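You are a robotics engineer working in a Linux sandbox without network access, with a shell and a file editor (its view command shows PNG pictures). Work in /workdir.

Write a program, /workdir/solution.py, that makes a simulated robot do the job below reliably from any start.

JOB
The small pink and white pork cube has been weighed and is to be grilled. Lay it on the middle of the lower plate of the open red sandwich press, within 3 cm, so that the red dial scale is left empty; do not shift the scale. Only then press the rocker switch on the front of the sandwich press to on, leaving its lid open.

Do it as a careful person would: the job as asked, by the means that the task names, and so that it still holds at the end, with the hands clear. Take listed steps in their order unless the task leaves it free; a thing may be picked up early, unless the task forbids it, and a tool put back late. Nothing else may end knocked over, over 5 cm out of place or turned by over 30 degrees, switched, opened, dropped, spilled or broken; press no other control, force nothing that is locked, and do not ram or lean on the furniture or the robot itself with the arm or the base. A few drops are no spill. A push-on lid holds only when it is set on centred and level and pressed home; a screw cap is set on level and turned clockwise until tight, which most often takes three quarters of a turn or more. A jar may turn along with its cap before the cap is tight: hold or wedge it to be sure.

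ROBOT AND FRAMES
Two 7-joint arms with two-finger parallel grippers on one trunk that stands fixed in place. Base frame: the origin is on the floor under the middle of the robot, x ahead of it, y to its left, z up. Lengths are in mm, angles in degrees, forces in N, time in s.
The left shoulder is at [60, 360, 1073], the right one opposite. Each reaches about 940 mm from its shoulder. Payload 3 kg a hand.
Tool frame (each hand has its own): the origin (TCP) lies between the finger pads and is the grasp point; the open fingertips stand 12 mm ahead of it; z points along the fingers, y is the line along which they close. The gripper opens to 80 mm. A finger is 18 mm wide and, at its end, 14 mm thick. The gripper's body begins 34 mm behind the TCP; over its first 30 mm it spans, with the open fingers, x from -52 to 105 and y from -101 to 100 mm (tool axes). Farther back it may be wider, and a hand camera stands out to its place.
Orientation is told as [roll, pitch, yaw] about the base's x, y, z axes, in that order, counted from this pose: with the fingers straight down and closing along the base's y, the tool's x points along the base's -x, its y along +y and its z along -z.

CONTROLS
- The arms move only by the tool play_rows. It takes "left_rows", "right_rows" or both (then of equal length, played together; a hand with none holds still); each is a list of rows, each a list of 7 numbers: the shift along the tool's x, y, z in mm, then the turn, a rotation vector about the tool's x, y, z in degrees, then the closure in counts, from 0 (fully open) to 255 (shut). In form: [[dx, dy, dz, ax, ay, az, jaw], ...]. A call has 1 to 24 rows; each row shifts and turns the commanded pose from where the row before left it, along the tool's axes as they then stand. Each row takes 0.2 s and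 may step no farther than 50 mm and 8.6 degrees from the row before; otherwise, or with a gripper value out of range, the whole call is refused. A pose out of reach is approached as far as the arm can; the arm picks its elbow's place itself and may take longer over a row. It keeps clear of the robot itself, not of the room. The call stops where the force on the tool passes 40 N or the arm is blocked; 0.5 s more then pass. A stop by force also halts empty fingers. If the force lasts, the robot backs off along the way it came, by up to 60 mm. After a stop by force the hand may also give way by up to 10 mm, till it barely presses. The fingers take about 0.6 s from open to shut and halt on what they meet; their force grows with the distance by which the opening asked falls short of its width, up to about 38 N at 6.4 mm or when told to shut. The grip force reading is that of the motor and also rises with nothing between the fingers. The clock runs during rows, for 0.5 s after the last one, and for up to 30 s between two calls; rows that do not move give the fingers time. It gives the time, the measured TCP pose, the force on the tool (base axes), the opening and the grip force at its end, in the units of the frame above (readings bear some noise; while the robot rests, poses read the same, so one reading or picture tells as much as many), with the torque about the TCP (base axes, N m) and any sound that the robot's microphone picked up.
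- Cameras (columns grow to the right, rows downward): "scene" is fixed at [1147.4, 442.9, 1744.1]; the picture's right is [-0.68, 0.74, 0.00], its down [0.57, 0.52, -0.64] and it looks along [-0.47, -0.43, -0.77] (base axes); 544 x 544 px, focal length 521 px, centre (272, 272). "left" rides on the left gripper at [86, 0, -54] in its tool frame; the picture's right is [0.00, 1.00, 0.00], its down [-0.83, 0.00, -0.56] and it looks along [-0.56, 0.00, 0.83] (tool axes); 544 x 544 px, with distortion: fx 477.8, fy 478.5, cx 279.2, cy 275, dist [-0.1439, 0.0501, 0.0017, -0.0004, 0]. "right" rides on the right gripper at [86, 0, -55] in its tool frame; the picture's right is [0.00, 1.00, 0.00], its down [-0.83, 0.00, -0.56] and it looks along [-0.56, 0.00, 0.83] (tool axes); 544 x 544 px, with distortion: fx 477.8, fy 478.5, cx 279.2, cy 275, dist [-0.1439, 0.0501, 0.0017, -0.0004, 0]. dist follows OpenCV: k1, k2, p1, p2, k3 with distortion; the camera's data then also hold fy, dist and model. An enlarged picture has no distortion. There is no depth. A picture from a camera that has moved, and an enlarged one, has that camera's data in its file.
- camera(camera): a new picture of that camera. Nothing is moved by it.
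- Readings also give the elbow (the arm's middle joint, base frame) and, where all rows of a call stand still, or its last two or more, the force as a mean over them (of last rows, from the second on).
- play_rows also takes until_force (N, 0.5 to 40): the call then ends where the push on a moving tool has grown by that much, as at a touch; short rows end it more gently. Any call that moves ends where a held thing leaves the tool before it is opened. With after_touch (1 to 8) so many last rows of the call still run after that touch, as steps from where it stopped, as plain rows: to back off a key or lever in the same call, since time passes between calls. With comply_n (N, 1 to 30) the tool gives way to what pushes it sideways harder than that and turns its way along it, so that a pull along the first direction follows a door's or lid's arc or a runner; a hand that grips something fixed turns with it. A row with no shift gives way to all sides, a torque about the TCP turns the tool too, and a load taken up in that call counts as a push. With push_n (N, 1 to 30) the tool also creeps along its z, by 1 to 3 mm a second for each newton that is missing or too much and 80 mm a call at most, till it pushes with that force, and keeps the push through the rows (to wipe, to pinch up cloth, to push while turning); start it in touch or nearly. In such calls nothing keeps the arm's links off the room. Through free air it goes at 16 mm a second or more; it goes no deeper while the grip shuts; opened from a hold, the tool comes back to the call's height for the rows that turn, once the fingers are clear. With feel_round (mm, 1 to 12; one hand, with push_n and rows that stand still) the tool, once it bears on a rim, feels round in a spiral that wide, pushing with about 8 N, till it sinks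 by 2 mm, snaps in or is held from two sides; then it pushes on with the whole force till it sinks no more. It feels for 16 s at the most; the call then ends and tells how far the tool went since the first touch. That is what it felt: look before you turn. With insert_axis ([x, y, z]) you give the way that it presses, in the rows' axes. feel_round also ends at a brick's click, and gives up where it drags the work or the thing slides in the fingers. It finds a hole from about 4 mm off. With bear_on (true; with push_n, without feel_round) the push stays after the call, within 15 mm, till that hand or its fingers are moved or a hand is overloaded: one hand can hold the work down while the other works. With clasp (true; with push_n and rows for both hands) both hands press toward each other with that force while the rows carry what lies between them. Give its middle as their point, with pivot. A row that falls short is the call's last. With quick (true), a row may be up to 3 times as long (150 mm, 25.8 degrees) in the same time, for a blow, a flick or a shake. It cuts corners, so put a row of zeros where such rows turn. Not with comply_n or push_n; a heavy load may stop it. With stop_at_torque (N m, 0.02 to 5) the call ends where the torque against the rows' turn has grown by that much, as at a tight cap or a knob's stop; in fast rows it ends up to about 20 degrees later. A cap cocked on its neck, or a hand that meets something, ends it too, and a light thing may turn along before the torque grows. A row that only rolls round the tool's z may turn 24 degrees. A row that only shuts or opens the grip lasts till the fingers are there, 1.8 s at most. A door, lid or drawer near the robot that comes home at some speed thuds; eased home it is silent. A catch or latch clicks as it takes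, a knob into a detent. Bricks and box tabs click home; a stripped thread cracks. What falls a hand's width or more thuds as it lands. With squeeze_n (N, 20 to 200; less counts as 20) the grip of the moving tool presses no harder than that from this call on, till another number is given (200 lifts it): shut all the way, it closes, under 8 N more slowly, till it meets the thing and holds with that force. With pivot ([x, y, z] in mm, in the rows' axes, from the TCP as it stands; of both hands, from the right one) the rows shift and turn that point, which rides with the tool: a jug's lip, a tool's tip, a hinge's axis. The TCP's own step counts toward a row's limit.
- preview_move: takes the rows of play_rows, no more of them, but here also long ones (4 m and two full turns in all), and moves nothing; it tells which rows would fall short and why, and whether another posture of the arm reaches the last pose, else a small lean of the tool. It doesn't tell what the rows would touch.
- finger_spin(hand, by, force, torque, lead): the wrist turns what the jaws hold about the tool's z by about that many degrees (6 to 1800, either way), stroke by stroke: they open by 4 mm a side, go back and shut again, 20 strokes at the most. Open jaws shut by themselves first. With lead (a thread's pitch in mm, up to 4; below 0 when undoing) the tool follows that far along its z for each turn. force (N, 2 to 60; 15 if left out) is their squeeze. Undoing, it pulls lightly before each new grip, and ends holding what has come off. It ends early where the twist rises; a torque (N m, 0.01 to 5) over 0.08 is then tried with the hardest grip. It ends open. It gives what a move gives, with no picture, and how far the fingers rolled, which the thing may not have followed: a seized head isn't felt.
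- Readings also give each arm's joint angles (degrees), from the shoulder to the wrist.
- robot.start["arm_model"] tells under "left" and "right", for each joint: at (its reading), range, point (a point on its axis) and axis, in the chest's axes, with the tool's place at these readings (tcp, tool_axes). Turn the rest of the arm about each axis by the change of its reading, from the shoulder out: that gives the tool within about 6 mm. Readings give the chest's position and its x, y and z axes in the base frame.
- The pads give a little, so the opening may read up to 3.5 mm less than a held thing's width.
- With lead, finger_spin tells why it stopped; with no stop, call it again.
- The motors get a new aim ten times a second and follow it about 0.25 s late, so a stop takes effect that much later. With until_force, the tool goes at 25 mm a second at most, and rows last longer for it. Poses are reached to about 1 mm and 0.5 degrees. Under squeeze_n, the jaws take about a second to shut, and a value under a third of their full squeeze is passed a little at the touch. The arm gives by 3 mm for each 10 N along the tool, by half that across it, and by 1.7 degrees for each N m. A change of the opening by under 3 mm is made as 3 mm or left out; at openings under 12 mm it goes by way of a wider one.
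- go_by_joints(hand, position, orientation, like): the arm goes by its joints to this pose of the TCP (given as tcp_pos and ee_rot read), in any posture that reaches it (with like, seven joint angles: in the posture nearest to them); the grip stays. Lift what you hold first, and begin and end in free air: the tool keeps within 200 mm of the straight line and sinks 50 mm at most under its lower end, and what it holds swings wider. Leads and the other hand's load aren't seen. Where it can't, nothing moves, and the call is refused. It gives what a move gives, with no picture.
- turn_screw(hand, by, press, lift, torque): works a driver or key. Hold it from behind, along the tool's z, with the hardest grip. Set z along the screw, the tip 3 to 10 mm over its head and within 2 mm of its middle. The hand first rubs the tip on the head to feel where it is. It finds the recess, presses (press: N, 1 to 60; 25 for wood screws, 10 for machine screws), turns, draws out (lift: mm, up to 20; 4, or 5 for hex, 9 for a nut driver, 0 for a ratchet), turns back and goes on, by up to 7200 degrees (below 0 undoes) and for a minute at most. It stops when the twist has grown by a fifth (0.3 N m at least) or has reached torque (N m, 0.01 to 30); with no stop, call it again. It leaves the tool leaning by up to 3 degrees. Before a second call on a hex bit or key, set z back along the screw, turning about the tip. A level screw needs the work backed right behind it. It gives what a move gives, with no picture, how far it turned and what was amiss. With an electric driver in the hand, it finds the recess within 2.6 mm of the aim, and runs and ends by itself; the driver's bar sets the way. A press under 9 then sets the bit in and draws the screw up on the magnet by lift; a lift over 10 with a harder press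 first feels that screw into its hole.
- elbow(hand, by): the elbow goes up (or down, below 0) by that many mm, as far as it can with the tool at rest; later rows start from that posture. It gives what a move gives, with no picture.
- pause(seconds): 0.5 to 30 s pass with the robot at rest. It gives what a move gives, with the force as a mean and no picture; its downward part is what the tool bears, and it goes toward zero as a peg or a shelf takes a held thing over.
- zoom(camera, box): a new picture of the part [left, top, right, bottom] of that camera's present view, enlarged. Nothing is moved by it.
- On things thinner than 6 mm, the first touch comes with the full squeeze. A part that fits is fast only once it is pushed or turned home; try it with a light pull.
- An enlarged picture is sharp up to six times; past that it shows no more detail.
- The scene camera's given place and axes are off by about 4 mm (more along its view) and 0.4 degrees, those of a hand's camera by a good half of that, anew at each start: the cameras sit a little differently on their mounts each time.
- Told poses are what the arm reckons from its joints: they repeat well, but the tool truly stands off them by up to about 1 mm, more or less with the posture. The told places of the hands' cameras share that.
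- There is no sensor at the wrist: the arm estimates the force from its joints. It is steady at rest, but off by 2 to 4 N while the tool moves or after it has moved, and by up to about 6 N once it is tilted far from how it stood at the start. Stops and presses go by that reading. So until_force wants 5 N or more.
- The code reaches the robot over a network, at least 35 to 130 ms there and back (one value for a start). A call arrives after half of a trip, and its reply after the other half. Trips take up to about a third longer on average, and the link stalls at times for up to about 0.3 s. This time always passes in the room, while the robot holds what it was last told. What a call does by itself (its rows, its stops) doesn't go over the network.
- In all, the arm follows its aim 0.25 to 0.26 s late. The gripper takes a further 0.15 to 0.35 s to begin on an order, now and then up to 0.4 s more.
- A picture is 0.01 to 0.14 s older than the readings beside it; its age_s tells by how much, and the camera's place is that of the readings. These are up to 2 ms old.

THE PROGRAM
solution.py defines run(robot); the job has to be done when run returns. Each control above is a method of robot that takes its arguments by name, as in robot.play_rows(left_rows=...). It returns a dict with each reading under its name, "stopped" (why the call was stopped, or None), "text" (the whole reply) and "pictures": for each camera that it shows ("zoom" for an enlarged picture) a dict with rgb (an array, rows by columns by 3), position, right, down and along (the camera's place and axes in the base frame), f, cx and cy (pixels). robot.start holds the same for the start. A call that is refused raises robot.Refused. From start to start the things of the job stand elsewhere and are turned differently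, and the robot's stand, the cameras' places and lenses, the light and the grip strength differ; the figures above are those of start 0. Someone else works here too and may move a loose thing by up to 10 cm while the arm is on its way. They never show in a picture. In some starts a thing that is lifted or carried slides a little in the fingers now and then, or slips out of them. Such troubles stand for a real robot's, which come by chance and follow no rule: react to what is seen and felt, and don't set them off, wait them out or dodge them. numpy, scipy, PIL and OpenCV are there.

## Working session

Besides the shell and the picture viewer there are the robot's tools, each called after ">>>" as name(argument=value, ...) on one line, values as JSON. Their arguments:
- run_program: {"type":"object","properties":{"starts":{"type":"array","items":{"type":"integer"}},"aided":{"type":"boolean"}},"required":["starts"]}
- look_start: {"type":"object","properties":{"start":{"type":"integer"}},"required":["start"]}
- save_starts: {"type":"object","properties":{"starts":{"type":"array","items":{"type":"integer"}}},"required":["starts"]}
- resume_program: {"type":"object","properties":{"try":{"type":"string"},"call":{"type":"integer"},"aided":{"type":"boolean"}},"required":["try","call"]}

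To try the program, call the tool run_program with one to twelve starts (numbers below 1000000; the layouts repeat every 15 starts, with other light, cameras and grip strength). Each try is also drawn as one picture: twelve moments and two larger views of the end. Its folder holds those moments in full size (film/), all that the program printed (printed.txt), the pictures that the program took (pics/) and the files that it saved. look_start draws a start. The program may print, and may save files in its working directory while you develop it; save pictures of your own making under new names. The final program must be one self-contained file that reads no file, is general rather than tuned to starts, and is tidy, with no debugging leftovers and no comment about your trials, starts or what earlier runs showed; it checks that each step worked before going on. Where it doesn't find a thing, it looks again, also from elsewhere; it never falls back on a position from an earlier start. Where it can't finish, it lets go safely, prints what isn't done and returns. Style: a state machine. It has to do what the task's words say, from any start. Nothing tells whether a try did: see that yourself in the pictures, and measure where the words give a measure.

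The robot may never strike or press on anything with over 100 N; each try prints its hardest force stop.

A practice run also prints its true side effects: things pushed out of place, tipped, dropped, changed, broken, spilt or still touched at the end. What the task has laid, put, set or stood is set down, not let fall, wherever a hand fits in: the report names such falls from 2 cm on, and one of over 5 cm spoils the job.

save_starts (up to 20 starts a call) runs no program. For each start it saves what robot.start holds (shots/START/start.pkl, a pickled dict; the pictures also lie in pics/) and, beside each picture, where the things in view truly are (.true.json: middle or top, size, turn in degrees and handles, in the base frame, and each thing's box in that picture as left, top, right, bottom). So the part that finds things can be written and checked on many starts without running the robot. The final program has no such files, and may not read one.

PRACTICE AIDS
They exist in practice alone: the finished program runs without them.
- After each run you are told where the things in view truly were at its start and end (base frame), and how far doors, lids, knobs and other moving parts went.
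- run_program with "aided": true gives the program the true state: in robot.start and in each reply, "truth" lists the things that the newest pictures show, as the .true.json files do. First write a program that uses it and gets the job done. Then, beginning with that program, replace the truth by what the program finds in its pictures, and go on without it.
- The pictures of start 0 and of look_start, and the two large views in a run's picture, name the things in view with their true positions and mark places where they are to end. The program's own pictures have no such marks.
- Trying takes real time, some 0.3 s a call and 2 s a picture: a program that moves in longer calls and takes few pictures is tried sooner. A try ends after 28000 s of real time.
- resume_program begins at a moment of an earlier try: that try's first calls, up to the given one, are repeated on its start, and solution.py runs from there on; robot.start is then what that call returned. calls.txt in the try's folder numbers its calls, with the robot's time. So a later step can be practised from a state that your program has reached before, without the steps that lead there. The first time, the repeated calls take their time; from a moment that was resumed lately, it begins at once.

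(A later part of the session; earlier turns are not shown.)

>>> run_program(starts=[161,162,163,164,165,166,167,168,169,170,171,172])

```text
start 161: the program ran to its end; ended at 73 s after 37 calls; force stops 0; side effects: none; picture: runs/027_start161/film.png
truly, at the start (base frame, mm): pork cube middle [639.0, -207.0, 1093.0], turned -163.0 degrees; second sandwich press plate top [839.0, 140.0, 938.0], turned -90.0 degrees; sandwich press switch middle [719.0, 30.0, 908.0], turned to -7.0 degrees (shut -7.0, open 7.0); dial scale middle [637.0, -208.0, 962.0], turned -73.0 degrees; scale pan middle [639.0, -207.0, 1080.0], slid to 0.2 (shut -3.0, open 24.0)
truly, at the end (base frame, mm): pork cube middle [838.0, 145.0, 950.0], turned -146.0 degrees; second sandwich press plate top [839.0, 140.0, 938.0], turned -90.0 degrees; sandwich press switch middle [719.0, 30.0, 907.0], turned to 7.0 degrees (shut -7.0, open 7.0); dial scale middle [637.0, -208.0, 962.0], turned -73.0 degrees; scale pan middle [639.0, -207.0, 1081.0], slid to 0.0 (shut -3.0, open 24.0)
truly, parts that move: sandwich press switch turns from -7 (shut) to 7 (open) degrees: -7 at the start, -7 to 7 on the way, 7 at the end; scale pan slides from -3 (shut) to 24 (open) mm: 0.2 at the start, 0 to 0.3 on the way, 0 at the end; radio volume knob turns from 0 (shut) to 270 (open) degrees: 0 at the start, 0 to 0 on the way, 0 at the end; radio tuning knob turns from 0 (shut) to 270 (open) degrees: 0 at the start, 0 to 0 on the way, 0 at the end; battery drawer slides from 0 (shut) to 370 (open) mm: 0 at the start, 0 to 0 on the way, 0 at the end; sandwich press plate turns from 0 (shut) to 100 (open) degrees: 100 at the start, 100 to 100 on the way, 100 at the end; game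 drawer slides from 0 (shut) to 370 (open) mm: 0 at the start, 0 to 0 on the way, 0 at the end; right cake case door slides from 0 (shut) to 240 (open) mm: 0 at the start, 0 to 0 on the way, 0 at the end
Done: the cube lies on the middle of the plate and the press is on.

start 162: the program ran to its end; ended at 83 s after 44 calls; force stops 0; side effects: none; picture: runs/027_start162/film.png
truly, at the start (base frame, mm): pork cube middle [756.0, -144.0, 1093.0], turned 71.0 degrees; second sandwich press plate top [839.0, 140.0, 938.0], turned -90.0 degrees; sandwich press switch middle [719.0, 30.0, 908.0], turned to -7.0 degrees (shut -7.0, open 7.0); dial scale middle [757.0, -142.0, 962.0], turned 161.0 degrees; scale pan middle [756.0, -144.0, 1080.0], slid to 0.2 (shut -3.0, open 24.0); right cake case door middle [788.0, 520.0, 1060.0], slid to 0.0 (shut 0.0, open 240.0); steamed cake middle [905.0, 450.0, 1070.0], turned -90.0 degrees; steamed cake middle [905.0, 510.0, 1070.0], turned -90.0 degrees
truly, at the end (base frame, mm): pork cube middle [836.0, 139.0, 950.0], turned 74.0 degrees; second sandwich press plate top [839.0, 140.0, 938.0], turned -90.0 degrees; sandwich press switch middle [719.0, 30.0, 907.0], turned to 7.0 degrees (shut -7.0, open 7.0); dial scale middle [757.0, -142.0, 962.0], turned 161.0 degrees; scale pan middle [756.0, -144.0, 1081.0], slid to -0.0 (shut -3.0, open 24.0)
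truly, parts that move: sandwich press switch turns from -7 (shut) to 7 (open) degrees: -7 at the start, -7 to 7 on the way, 7 at the end; scale pan slides from -3 (shut) to 24 (open) mm: 0.2 at the start, -0 to 0.8 on the way, -0 at the end; right cake case door slides from 0 (shut) to 240 (open) mm: 0 at the start, 0 to 0 on the way, 0 at the end; sandwich press plate turns from 0 (shut) to 100 (open) degrees: 100 at the start, 100 to 100 on the way, 100 at the end; radio volume knob turns from 0 (shut) to 270 (open) degrees: 0 at the start, 0 to 0 on the way, 0 at the end; radio tuning knob turns from 0 (shut) to 270 (open) degrees: 0 at the start, 0 to 0 on the way, 0 at the end; game drawer slides from 0 (shut) to 370 (open) mm: 0 at the start, 0 to 0 on the way, 0 at the end; battery drawer slides from 0 (shut) to 370 (open) mm: 0 at the start, 0 to 0 on the way, 0 at the end
Done: the cube lies on the middle of the plate and the press is on.

start 163: the program ran to its end; ended at 83 s after 45 calls; force stops 0; side effects: none; picture: runs/027_start163/film.png
truly, at the start (base frame, mm): pork cube middle [724.0, -96.0, 1093.0], turned 110.0 degrees; second sandwich press plate top [889.0, 190.0, 938.0], turned -90.0 degrees; sandwich press switch middle [769.0, 80.0, 908.0], turned to -7.0 degrees (shut -7.0, open 7.0); dial scale middle [723.0, -94.0, 962.0], turned -160.0 degrees; scale pan middle [724.0, -96.0, 1080.0], slid to 0.2 (shut -3.0, open 24.0); calculator middle [710.0, -370.0, 890.0], turned -80.0 degrees
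truly, at the end (base frame, mm): pork cube middle [882.0, 190.0, 950.0], turned 99.0 degrees; second sandwich press plate top [889.0, 190.0, 938.0], turned -90.0 degrees; sandwich press switch middle [769.0, 80.0, 907.0], turned to 7.0 degrees (shut -7.0, open 7.0); dial scale middle [723.0, -94.0, 962.0], turned -160.0 degrees; scale pan middle [724.0, -96.0, 1081.0], slid to 0.0 (shut -3.0, open 24.0)
truly, parts that move: sandwich press switch turns from -7 (shut) to 7 (open) degrees: -7 at the start, -7 to 7 on the way, 7 at the end; scale pan slides from -3 (shut) to 24 (open) mm: 0.2 at the start, 0 to 0.2 on the way, 0 at the end; radio volume knob turns from 0 (shut) to 270 (open) degrees: 0 at the start, 0 to 0 on the way, 0 at the end; radio tuning knob turns from 0 (shut) to 270 (open) degrees: 0 at the start, 0 to 0 on the way, 0 at the end; battery drawer slides from 0 (shut) to 370 (open) mm: 0 at the start, 0 to 0 on the way, 0 at the end; game drawer slides from 0 (shut) to 370 (open) mm: 0 at the start, 0 to 0 on the way, 0 at the end; sandwich press plate turns from 0 (shut) to 100 (open) degrees: 100 at the start, 100 to 100 on the way, 100 at the end; receipt drawer slides from 0 (shut) to 370 (open) mm: 0 at the start, 0 to 0 on the way, 0 at the end
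Done: the cube lies on the middle of the plate and the press is on.

start 164: the program ran to its end; ended at 81 s after 44 calls; force stops 0; side effects: none; picture: runs/027_start164/film.png
truly, at the start (base frame, mm): pork cube middle [804.0, -125.0, 1093.0], turned -18.0 degrees; second sandwich press plate top [839.0, 140.0, 938.0], turned -90.0 degrees; sandwich press switch middle [719.0, 30.0, 908.0], turned to -7.0 degrees (shut -7.0, open 7.0); dial scale middle [806.0, -126.0, 962.0], turned 72.0 degrees; scale pan middle [804.0, -125.0, 1080.0], slid to 0.2 (shut -3.0, open 24.0); calculator middle [660.0, -420.0, 890.0], turned -80.0 degrees; right cake case door middle [788.0, 520.0, 1060.0], slid to 0.0 (shut 0.0, open 240.0); radio volume knob middle [920.0, -352.0, 936.0], turned to 0.0 degrees (shut 0.0, open 270.0)
truly, at the end (base frame, mm): pork cube middle [840.0, 137.0, 950.0], turned -16.0 degrees; second sandwich press plate top [839.0, 140.0, 938.0], turned -90.0 degrees; sandwich press switch middle [719.0, 30.0, 907.0], turned to 7.0 degrees (shut -7.0, open 7.0); dial scale middle [806.0, -126.0, 962.0], turned 72.0 degrees
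truly, parts that move: sandwich press switch turns from -7 (shut) to 7 (open) degrees: -7 at the start, -7 to 7 on the way, 7 at the end; scale pan slides from -3 (shut) to 24 (open) mm: 0.2 at the start, 0 to 0.2 on the way, 0 at the end; right cake case door slides from 0 (shut) to 240 (open) mm: 0 at the start, 0 to 0 on the way, 0 at the end; radio volume knob turns from 0 (shut) to 270 (open) degrees: 0 at the start, 0 to 0 on the way, 0 at the end; sandwich press plate turns from 0 (shut) to 100 (open) degrees: 100 at the start, 100 to 100 on the way, 100 at the end; radio tuning knob turns from 0 (shut) to 270 (open) degrees: 0 at the start, 0 to 0 on the way, 0 at the end; game drawer slides from 0 (shut) to 370 (open) mm: 0 at the start, 0 to 0 on the way, 0 at the end; battery drawer slides from 0 (shut) to 370 (open) mm: 0 at the start, 0 to 0 on the way, 0 at the end
Done: the cube lies on the middle of the plate and the press is on.

start 165: the program ran to its end; ended at 151 s after 78 calls; force stops 0; side effects: none; picture: runs/027_start165/film.png
truly, at the start (base frame, mm): pork cube middle [844.0, -229.0, 1093.0], turned -36.0 degrees; second sandwich press plate top [889.0, 140.0, 938.0], turned -90.0 degrees; sandwich press switch middle [769.0, 30.0, 908.0], turned to -7.0 degrees (shut -7.0, open 7.0); dial scale middle [846.0, -230.0, 962.0], turned 54.0 degrees; scale pan middle [844.0, -229.0, 1080.0], slid to 0.2 (shut -3.0, open 24.0); calculator middle [710.0, -420.0, 890.0], turned -80.0 degrees
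truly, at the end (base frame, mm): pork cube middle [896.0, 140.0, 950.0], turned -15.0 degrees; second sandwich press plate top [889.0, 140.0, 938.0], turned -90.0 degrees; sandwich press switch middle [769.0, 30.0, 907.0], turned to 7.0 degrees (shut -7.0, open 7.0); dial scale middle [846.0, -230.0, 962.0], turned 54.0 degrees
truly, parts that move: sandwich press switch turns from -7 (shut) to 7 (open) degrees: -7 at the start, -7 to 7 on the way, 7 at the end; scale pan slides from -3 (shut) to 24 (open) mm: 0.2 at the start, 0 to 0.3 on the way, 0 at the end; radio volume knob turns from 0 (shut) to 270 (open) degrees: 0 at the start, 0 to 0 on the way, 0 at the end; radio tuning knob turns from 0 (shut) to 270 (open) degrees: 0 at the start, 0 to 0 on the way, 0 at the end; sandwich press plate turns from 0 (shut) to 100 (open) degrees: 100 at the start, 100 to 100 on the way, 100 at the end; battery drawer slides from 0 (shut) to 370 (open) mm: 0 at the start, 0 to 0 on the way, 0 at the end; game drawer slides from 0 (shut) to 370 (open) mm: 0 at the start, 0 to 0 on the way, 0 at the end; right cake case door slides from 0 (shut) to 240 (open) mm: 0 at the start, 0 to 0 on the way, 0 at the end
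Trouble in 'carry': the right arm was stopped: stopped in row 6 (right hand): the held thing left the tool; the commanded pose is now the measured one.
The cube isn't seen between the fingers; aiming again.
Done: the cube lies on the middle of the plate and the press is on.

start 166: the program ran to its end; ended at 87 s after 45 calls; force stops 0; side effects: none; picture: runs/027_start166/film.png
truly, at the start (base frame, mm): pork cube middle [692.0, -161.0, 1093.0], turned -21.0 degrees; second sandwich press plate top [889.0, 140.0, 938.0], turned -90.0 degrees; sandwich press switch middle [769.0, 30.0, 908.0], turned to -7.0 degrees (shut -7.0, open 7.0); dial scale middle [694.0, -162.0, 962.0], turned 69.0 degrees; scale pan middle [692.0, -161.0, 1080.0], slid to 0.2 (shut -3.0, open 24.0)
truly, at the end (base frame, mm): pork cube middle [888.0, 141.0, 950.0], turned -15.0 degrees; second sandwich press plate top [889.0, 140.0, 938.0], turned -90.0 degrees; sandwich press switch middle [769.0, 30.0, 907.0], turned to 7.0 degrees (shut -7.0, open 7.0); dial scale middle [694.0, -162.0, 962.0], turned 69.0 degrees; scale pan middle [692.0, -161.0, 1081.0], slid to 0.0 (shut -3.0, open 24.0)
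truly, parts that move: sandwich press switch turns from -7 (shut) to 7 (open) degrees: -7 at the start, -7 to 7 on the way, 7 at the end; scale pan slides from -3 (shut) to 24 (open) mm: 0.2 at the start, 0 to 0.3 on the way, 0 at the end; radio volume knob turns from 0 (shut) to 270 (open) degrees: 0 at the start, 0 to 0 on the way, 0 at the end; radio tuning knob turns from 0 (shut) to 270 (open) degrees: 0 at the start, 0 to 0 on the way, 0 at the end; battery drawer slides from 0 (shut) to 370 (open) mm: 0 at the start, 0 to 0 on the way, 0 at the end; game drawer slides from 0 (shut) to 370 (open) mm: 0 at the start, 0 to 0 on the way, 0 at the end; sandwich press plate turns from 0 (shut) to 100 (open) degrees: 100 at the start, 100 to 100 on the way, 100 at the end; right cake case door slides from 0 (shut) to 240 (open) mm: 0 at the start, 0 to 0 on the way, 0 at the end
Done: the cube lies on the middle of the plate and the press is on.

start 167: the program ran to its end; ended at 82 s after 43 calls; force stops 0; side effects: none; picture: runs/027_start167/film.png
truly, at the start (base frame, mm): pork cube middle [701.0, -183.0, 1093.0], turned -170.0 degrees; second sandwich press plate top [839.0, 190.0, 938.0], turned -90.0 degrees; sandwich press switch middle [719.0, 80.0, 908.0], turned to -7.0 degrees (shut -7.0, open 7.0); dial scale middle [698.0, -184.0, 962.0], turned -80.0 degrees; scale pan middle [701.0, -183.0, 1080.0], slid to 0.2 (shut -3.0, open 24.0)
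truly, at the end (base frame, mm): pork cube middle [841.0, 187.0, 950.0], turned -172.0 degrees; second sandwich press plate top [839.0, 190.0, 938.0], turned -90.0 degrees; sandwich press switch middle [719.0, 80.0, 907.0], turned to 7.0 degrees (shut -7.0, open 7.0); dial scale middle [698.0, -184.0, 962.0], turned -80.0 degrees; scale pan middle [701.0, -183.0, 1081.0], slid to 0.0 (shut -3.0, open 24.0)
truly, parts that move: sandwich press switch turns from -7 (shut) to 7 (open) degrees: -7 at the start, -7 to 7 on the way, 7 at the end; scale pan slides from -3 (shut) to 24 (open) mm: 0.2 at the start, 0 to 0.3 on the way, 0 at the end; radio volume knob turns from 0 (shut) to 270 (open) degrees: 0 at the start, 0 to 0 on the way, 0 at the end; radio tuning knob turns from 0 (shut) to 270 (open) degrees: 0 at the start, 0 to 0 on the way, 0 at the end; battery drawer slides from 0 (shut) to 370 (open) mm: 0 at the start, 0 to 0 on the way, 0 at the end; sandwich press plate turns from 0 (shut) to 100 (open) degrees: 100 at the start, 100 to 100 on the way, 100 at the end; game drawer slides from 0 (shut) to 370 (open) mm: 0 at the start, 0 to 0 on the way, 0 at the end; right cake case door slides from 0 (shut) to 240 (open) mm: 0 at the start, 0 to 0 on the way, 0 at the end
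Done: the cube lies on the middle of the plate and the press is on.

start 168: the program ran to its end; ended at 132 s after 65 calls; force stops 0; side effects: none; picture: runs/027_start168/film.png
truly, at the start (base frame, mm): pork cube middle [746.0, -190.0, 1093.0], turned -178.0 degrees; second sandwich press plate top [889.0, 140.0, 938.0], turned -90.0 degrees; sandwich press switch middle [769.0, 30.0, 908.0], turned to -7.0 degrees (shut -7.0, open 7.0); dial scale middle [743.0, -190.0, 962.0], turned -88.0 degrees; scale pan middle [746.0, -190.0, 1080.0], slid to 0.2 (shut -3.0, open 24.0)
truly, at the end (base frame, mm): pork cube middle [884.0, 143.0, 950.0], turned 165.0 degrees; second sandwich press plate top [889.0, 140.0, 938.0], turned -90.0 degrees; sandwich press switch middle [769.0, 30.0, 907.0], turned to 7.0 degrees (shut -7.0, open 7.0); dial scale middle [743.0, -190.0, 962.0], turned -88.0 degrees; scale pan middle [746.0, -190.0, 1081.0], slid to -0.0 (shut -3.0, open 24.0)
truly, parts that move: sandwich press switch turns from -7 (shut) to 7 (open) degrees: -7 at the start, -7 to 7 on the way, 7 at the end; scale pan slides from -3 (shut) to 24 (open) mm: 0.2 at the start, -0 to 0.6 on the way, -0 at the end; radio volume knob turns from 0 (shut) to 270 (open) degrees: 0 at the start, 0 to 0 on the way, 0 at the end; radio tuning knob turns from 0 (shut) to 270 (open) degrees: 0 at the start, 0 to 0 on the way, 0 at the end; battery drawer slides from 0 (shut) to 370 (open) mm: 0 at the start, 0 to 0 on the way, 0 at the end; game drawer slides from 0 (shut) to 370 (open) mm: 0 at the start, 0 to 0 on the way, 0 at the end; sandwich press plate turns from 0 (shut) to 100 (open) degrees: 100 at the start, 100 to 100 on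 the way, 100 at the end; receipt drawer slides from 0 (shut) to 370 (open) mm: 0 at the start, 0 to 0 on the way, 0 at the end
Done: the cube lies on the middle of the plate and the press is on.

start 169: the program ran to its end; ended at 79 s after 42 calls; force stops 0; side effects: none; picture: runs/027_start169/film.png
truly, at the start (base frame, mm): pork cube middle [826.0, -110.0, 1093.0], turned -106.0 degrees; second sandwich press plate top [889.0, 190.0, 938.0], turned -90.0 degrees; sandwich press switch middle [769.0, 80.0, 908.0], turned to -7.0 degrees (shut -7.0, open 7.0); dial scale middle [825.0, -112.0, 962.0], turned -16.0 degrees; scale pan middle [826.0, -110.0, 1080.0], slid to 0.2 (shut -3.0, open 24.0); calculator middle [710.0, -370.0, 890.0], turned -80.0 degrees
truly, at the end (base frame, mm): pork cube middle [895.0, 190.0, 950.0], turned -101.0 degrees; second sandwich press plate top [889.0, 190.0, 938.0], turned -90.0 degrees; sandwich press switch middle [769.0, 80.0, 907.0], turned to 7.0 degrees (shut -7.0, open 7.0); dial scale middle [825.0, -112.0, 962.0], turned -16.0 degrees
truly, parts that move: sandwich press switch turns from -7 (shut) to 7 (open) degrees: -7 at the start, -7 to 7 on the way, 7 at the end; scale pan slides from -3 (shut) to 24 (open) mm: 0.2 at the start, 0 to 0.2 on the way, 0 at the end; sandwich press plate turns from 0 (shut) to 100 (open) degrees: 100 at the start, 100 to 100 on the way, 100 at the end; radio volume knob turns from 0 (shut) to 270 (open) degrees: 0 at the start, 0 to 0 on the way, 0 at the end; radio tuning knob turns from 0 (shut) to 270 (open) degrees: 0 at the start, 0 to 0 on the way, 0 at the end; battery drawer slides from 0 (shut) to 370 (open) mm: 0 at the start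, 0 to 0 on the way, 0 at the end; game drawer slides from 0 (shut) to 370 (open) mm: 0 at the start, 0 to 0 on the way, 0 at the end; receipt drawer slides from 0 (shut) to 370 (open) mm: 0 at the start, 0 to 0 on the way, 0 at the end
Done: the cube lies on the middle of the plate and the press is on.

start 170: the program ran to its end; ended at 85 s after 42 calls; force stops 0; side effects: none; picture: runs/027_start170/film.png
truly, at the start (base frame, mm): pork cube middle [657.0, -267.0, 1093.0], turned -44.0 degrees; second sandwich press plate top [839.0, 90.0, 938.0], turned -90.0 degrees; sandwich press switch middle [719.0, -20.0, 908.0], turned to -7.0 degrees (shut -7.0, open 7.0); dial scale middle [659.0, -269.0, 962.0], turned 47.0 degrees; scale pan middle [657.0, -267.0, 1080.0], slid to 0.2 (shut -3.0, open 24.0); calculator middle [660.0, -470.0, 890.0], turned -80.0 degrees
truly, at the end (base frame, mm): pork cube middle [840.0, 94.0, 950.0], turned -19.0 degrees; second sandwich press plate top [839.0, 90.0, 938.0], turned -90.0 degrees; sandwich press switch middle [719.0, -20.0, 907.0], turned to 7.0 degrees (shut -7.0, open 7.0); dial scale middle [659.0, -269.0, 962.0], turned 46.0 degrees; scale pan middle [657.0, -267.0, 1081.0], slid to 0.0 (shut -3.0, open 24.0)
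truly, parts that move: sandwich press switch turns from -7 (shut) to 7 (open) degrees: -7 at the start, -7 to 7 on the way, 7 at the end; scale pan slides from -3 (shut) to 24 (open) mm: 0.2 at the start, 0 to 0.3 on the way, 0 at the end; radio volume knob turns from 0 (shut) to 270 (open) degrees: 0 at the start, 0 to 0 on the way, 0 at the end; radio tuning knob turns from 0 (shut) to 270 (open) degrees: 0 at the start, 0 to 0 on the way, 0 at the end; battery drawer slides from 0 (shut) to 370 (open) mm: 0 at the start, 0 to 0 on the way, 0 at the end; sandwich press plate turns from 0 (shut) to 100 (open) degrees: 100 at the start, 100 to 100 on the way, 100 at the end; game drawer slides from 0 (shut) to 370 (open) mm: 0 at the start, 0 to 0 on the way, 0 at the end; right cake case door slides from 0 (shut) to 240 (open) mm: 0 at the start, 0 to 0 on the way, 0 at the end
Done: the cube lies on the middle of the plate and the press is on.

start 171: the program ran to its end; ended at 111 s after 56 calls; force stops 0; side effects: none; picture: runs/027_start171/film.png
truly, at the start (base frame, mm): pork cube middle [777.0, -84.0, 1093.0], turned 64.0 degrees; second sandwich press plate top [839.0, 190.0, 938.0], turned -90.0 degrees; sandwich press switch middle [719.0, 80.0, 908.0], turned to -7.0 degrees (shut -7.0, open 7.0); dial scale middle [778.0, -82.0, 962.0], turned 154.0 degrees; scale pan middle [777.0, -84.0, 1080.0], slid to 0.2 (shut -3.0, open 24.0); right cake case door middle [788.0, 570.0, 1060.0], slid to 0.0 (shut 0.0, open 240.0); steamed cake middle [905.0, 500.0, 1070.0], turned -90.0 degrees; sandwich press middle [856.0, 190.0, 914.0], turned -90.0 degrees; calculator middle [660.0, -370.0, 890.0], turned -80.0 degrees
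truly, at the end (base frame, mm): pork cube middle [839.0, 192.0, 950.0], turned 78.0 degrees; second sandwich press plate top [839.0, 190.0, 938.0], turned -90.0 degrees; sandwich press switch middle [719.0, 80.0, 907.0], turned to 7.0 degrees (shut -7.0, open 7.0); dial scale middle [778.0, -82.0, 962.0], turned 154.0 degrees
truly, parts that move: sandwich press switch turns from -7 (shut) to 7 (open) degrees: -7 at the start, -7 to 7 on the way, 7 at the end; scale pan slides from -3 (shut) to 24 (open) mm: 0.2 at the start, 0 to 0.2 on the way, 0 at the end; right cake case door slides from 0 (shut) to 240 (open) mm: 0 at the start, 0 to 0 on the way, 0 at the end; sandwich press plate turns from 0 (shut) to 100 (open) degrees: 100 at the start, 100 to 100 on the way, 100 at the end; radio volume knob turns from 0 (shut) to 270 (open) degrees: 0 at the start, 0 to 0 on the way, 0 at the end; radio tuning knob turns from 0 (shut) to 270 (open) degrees: 0 at the start, 0 to 0 on the way, 0 at the end; battery drawer slides from 0 (shut) to 370 (open) mm: 0 at the start, 0 to 0 on the way, 0 at the end; game drawer slides from 0 (shut) to 370 (open) mm: 0 at the start, 0 to 0 on the way, 0 at the end
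Trouble in 'carry': the left arm was stopped: stopped in row 4 (left hand): the held thing left the tool; the commanded pose is now the measured one.
Done: the cube lies on the middle of the plate and the press is on.

start 172: the program ran to its end; ended at 125 s after 63 calls; force stops 0; side effects: none; picture: runs/027_start172/film.png
truly, at the start (base frame, mm): pork cube middle [824.0, -159.0, 1093.0], turned -96.0 degrees; second sandwich press plate top [839.0, 140.0, 938.0], turned -90.0 degrees; sandwich press switch middle [719.0, 30.0, 908.0], turned to -7.0 degrees (shut -7.0, open 7.0); dial scale middle [824.0, -162.0, 962.0], turned -6.0 degrees; scale pan middle [824.0, -159.0, 1080.0], slid to 0.2 (shut -3.0, open 24.0); right cake case door middle [788.0, 520.0, 1060.0], slid to 0.0 (shut 0.0, open 240.0)
truly, at the end (base frame, mm): pork cube middle [840.0, 142.0, 950.0], turned -105.0 degrees; second sandwich press plate top [839.0, 139.0, 938.0], turned -90.0 degrees; sandwich press switch middle [720.0, 29.0, 907.0], turned to 7.0 degrees (shut -7.0, open 7.0); dial scale middle [824.0, -162.0, 962.0], turned -6.0 degrees
truly, parts that move: sandwich press switch turns from -7 (shut) to 7 (open) degrees: -7 at the start, -7 to 7 on the way, 7 at the end; scale pan slides from -3 (shut) to 24 (open) mm: 0.2 at the start, 0 to 0.2 on the way, 0 at the end; right cake case door slides from 0 (shut) to 240 (open) mm: 0 at the start, 0 to 0 on the way, 0 at the end; radio volume knob turns from 0 (shut) to 270 (open) degrees: 0 at the start, 0 to 0 on the way, 0 at the end; radio tuning knob turns from 0 (shut) to 270 (open) degrees: 0 at the start, 0 to 0 on the way, 0 at the end; sandwich press plate turns from 0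 (shut) to 100 (open) degrees: 100 at the start, 100 to 100 on the way, 100 at the end; battery drawer slides from 0 (shut) to 370 (open) mm: 0 at the start, 0 to 0 on the way, 0 at the end; game drawer slides from 0 (shut) to 370 (open) mm: 0 at the start, 0 to 0 on the way, 0 at the end
Done: the cube lies on the middle of the plate and the press is on.
```

```bash
cd /workdir && cmp solution.py dev/final_v5.py && python3 - <<'EOF'
from PIL import Image, ImageDraw
S=range(161,173); W=Image.new('RGB',(4*400,3*400))
for i,s in enumerate(S):
    im=Image.open(f'runs/027_start{s}/film.png').convert('RGB').crop((120,600,520,1000))
    ImageDraw.Draw(im).text((6,6),str(s),fill=(0,255,255)); W.paste(im,(i%4*400,i//4*400))
W.save('dev/ends27.jpg',quality=88)
EOF
```

```text
(no output)
```

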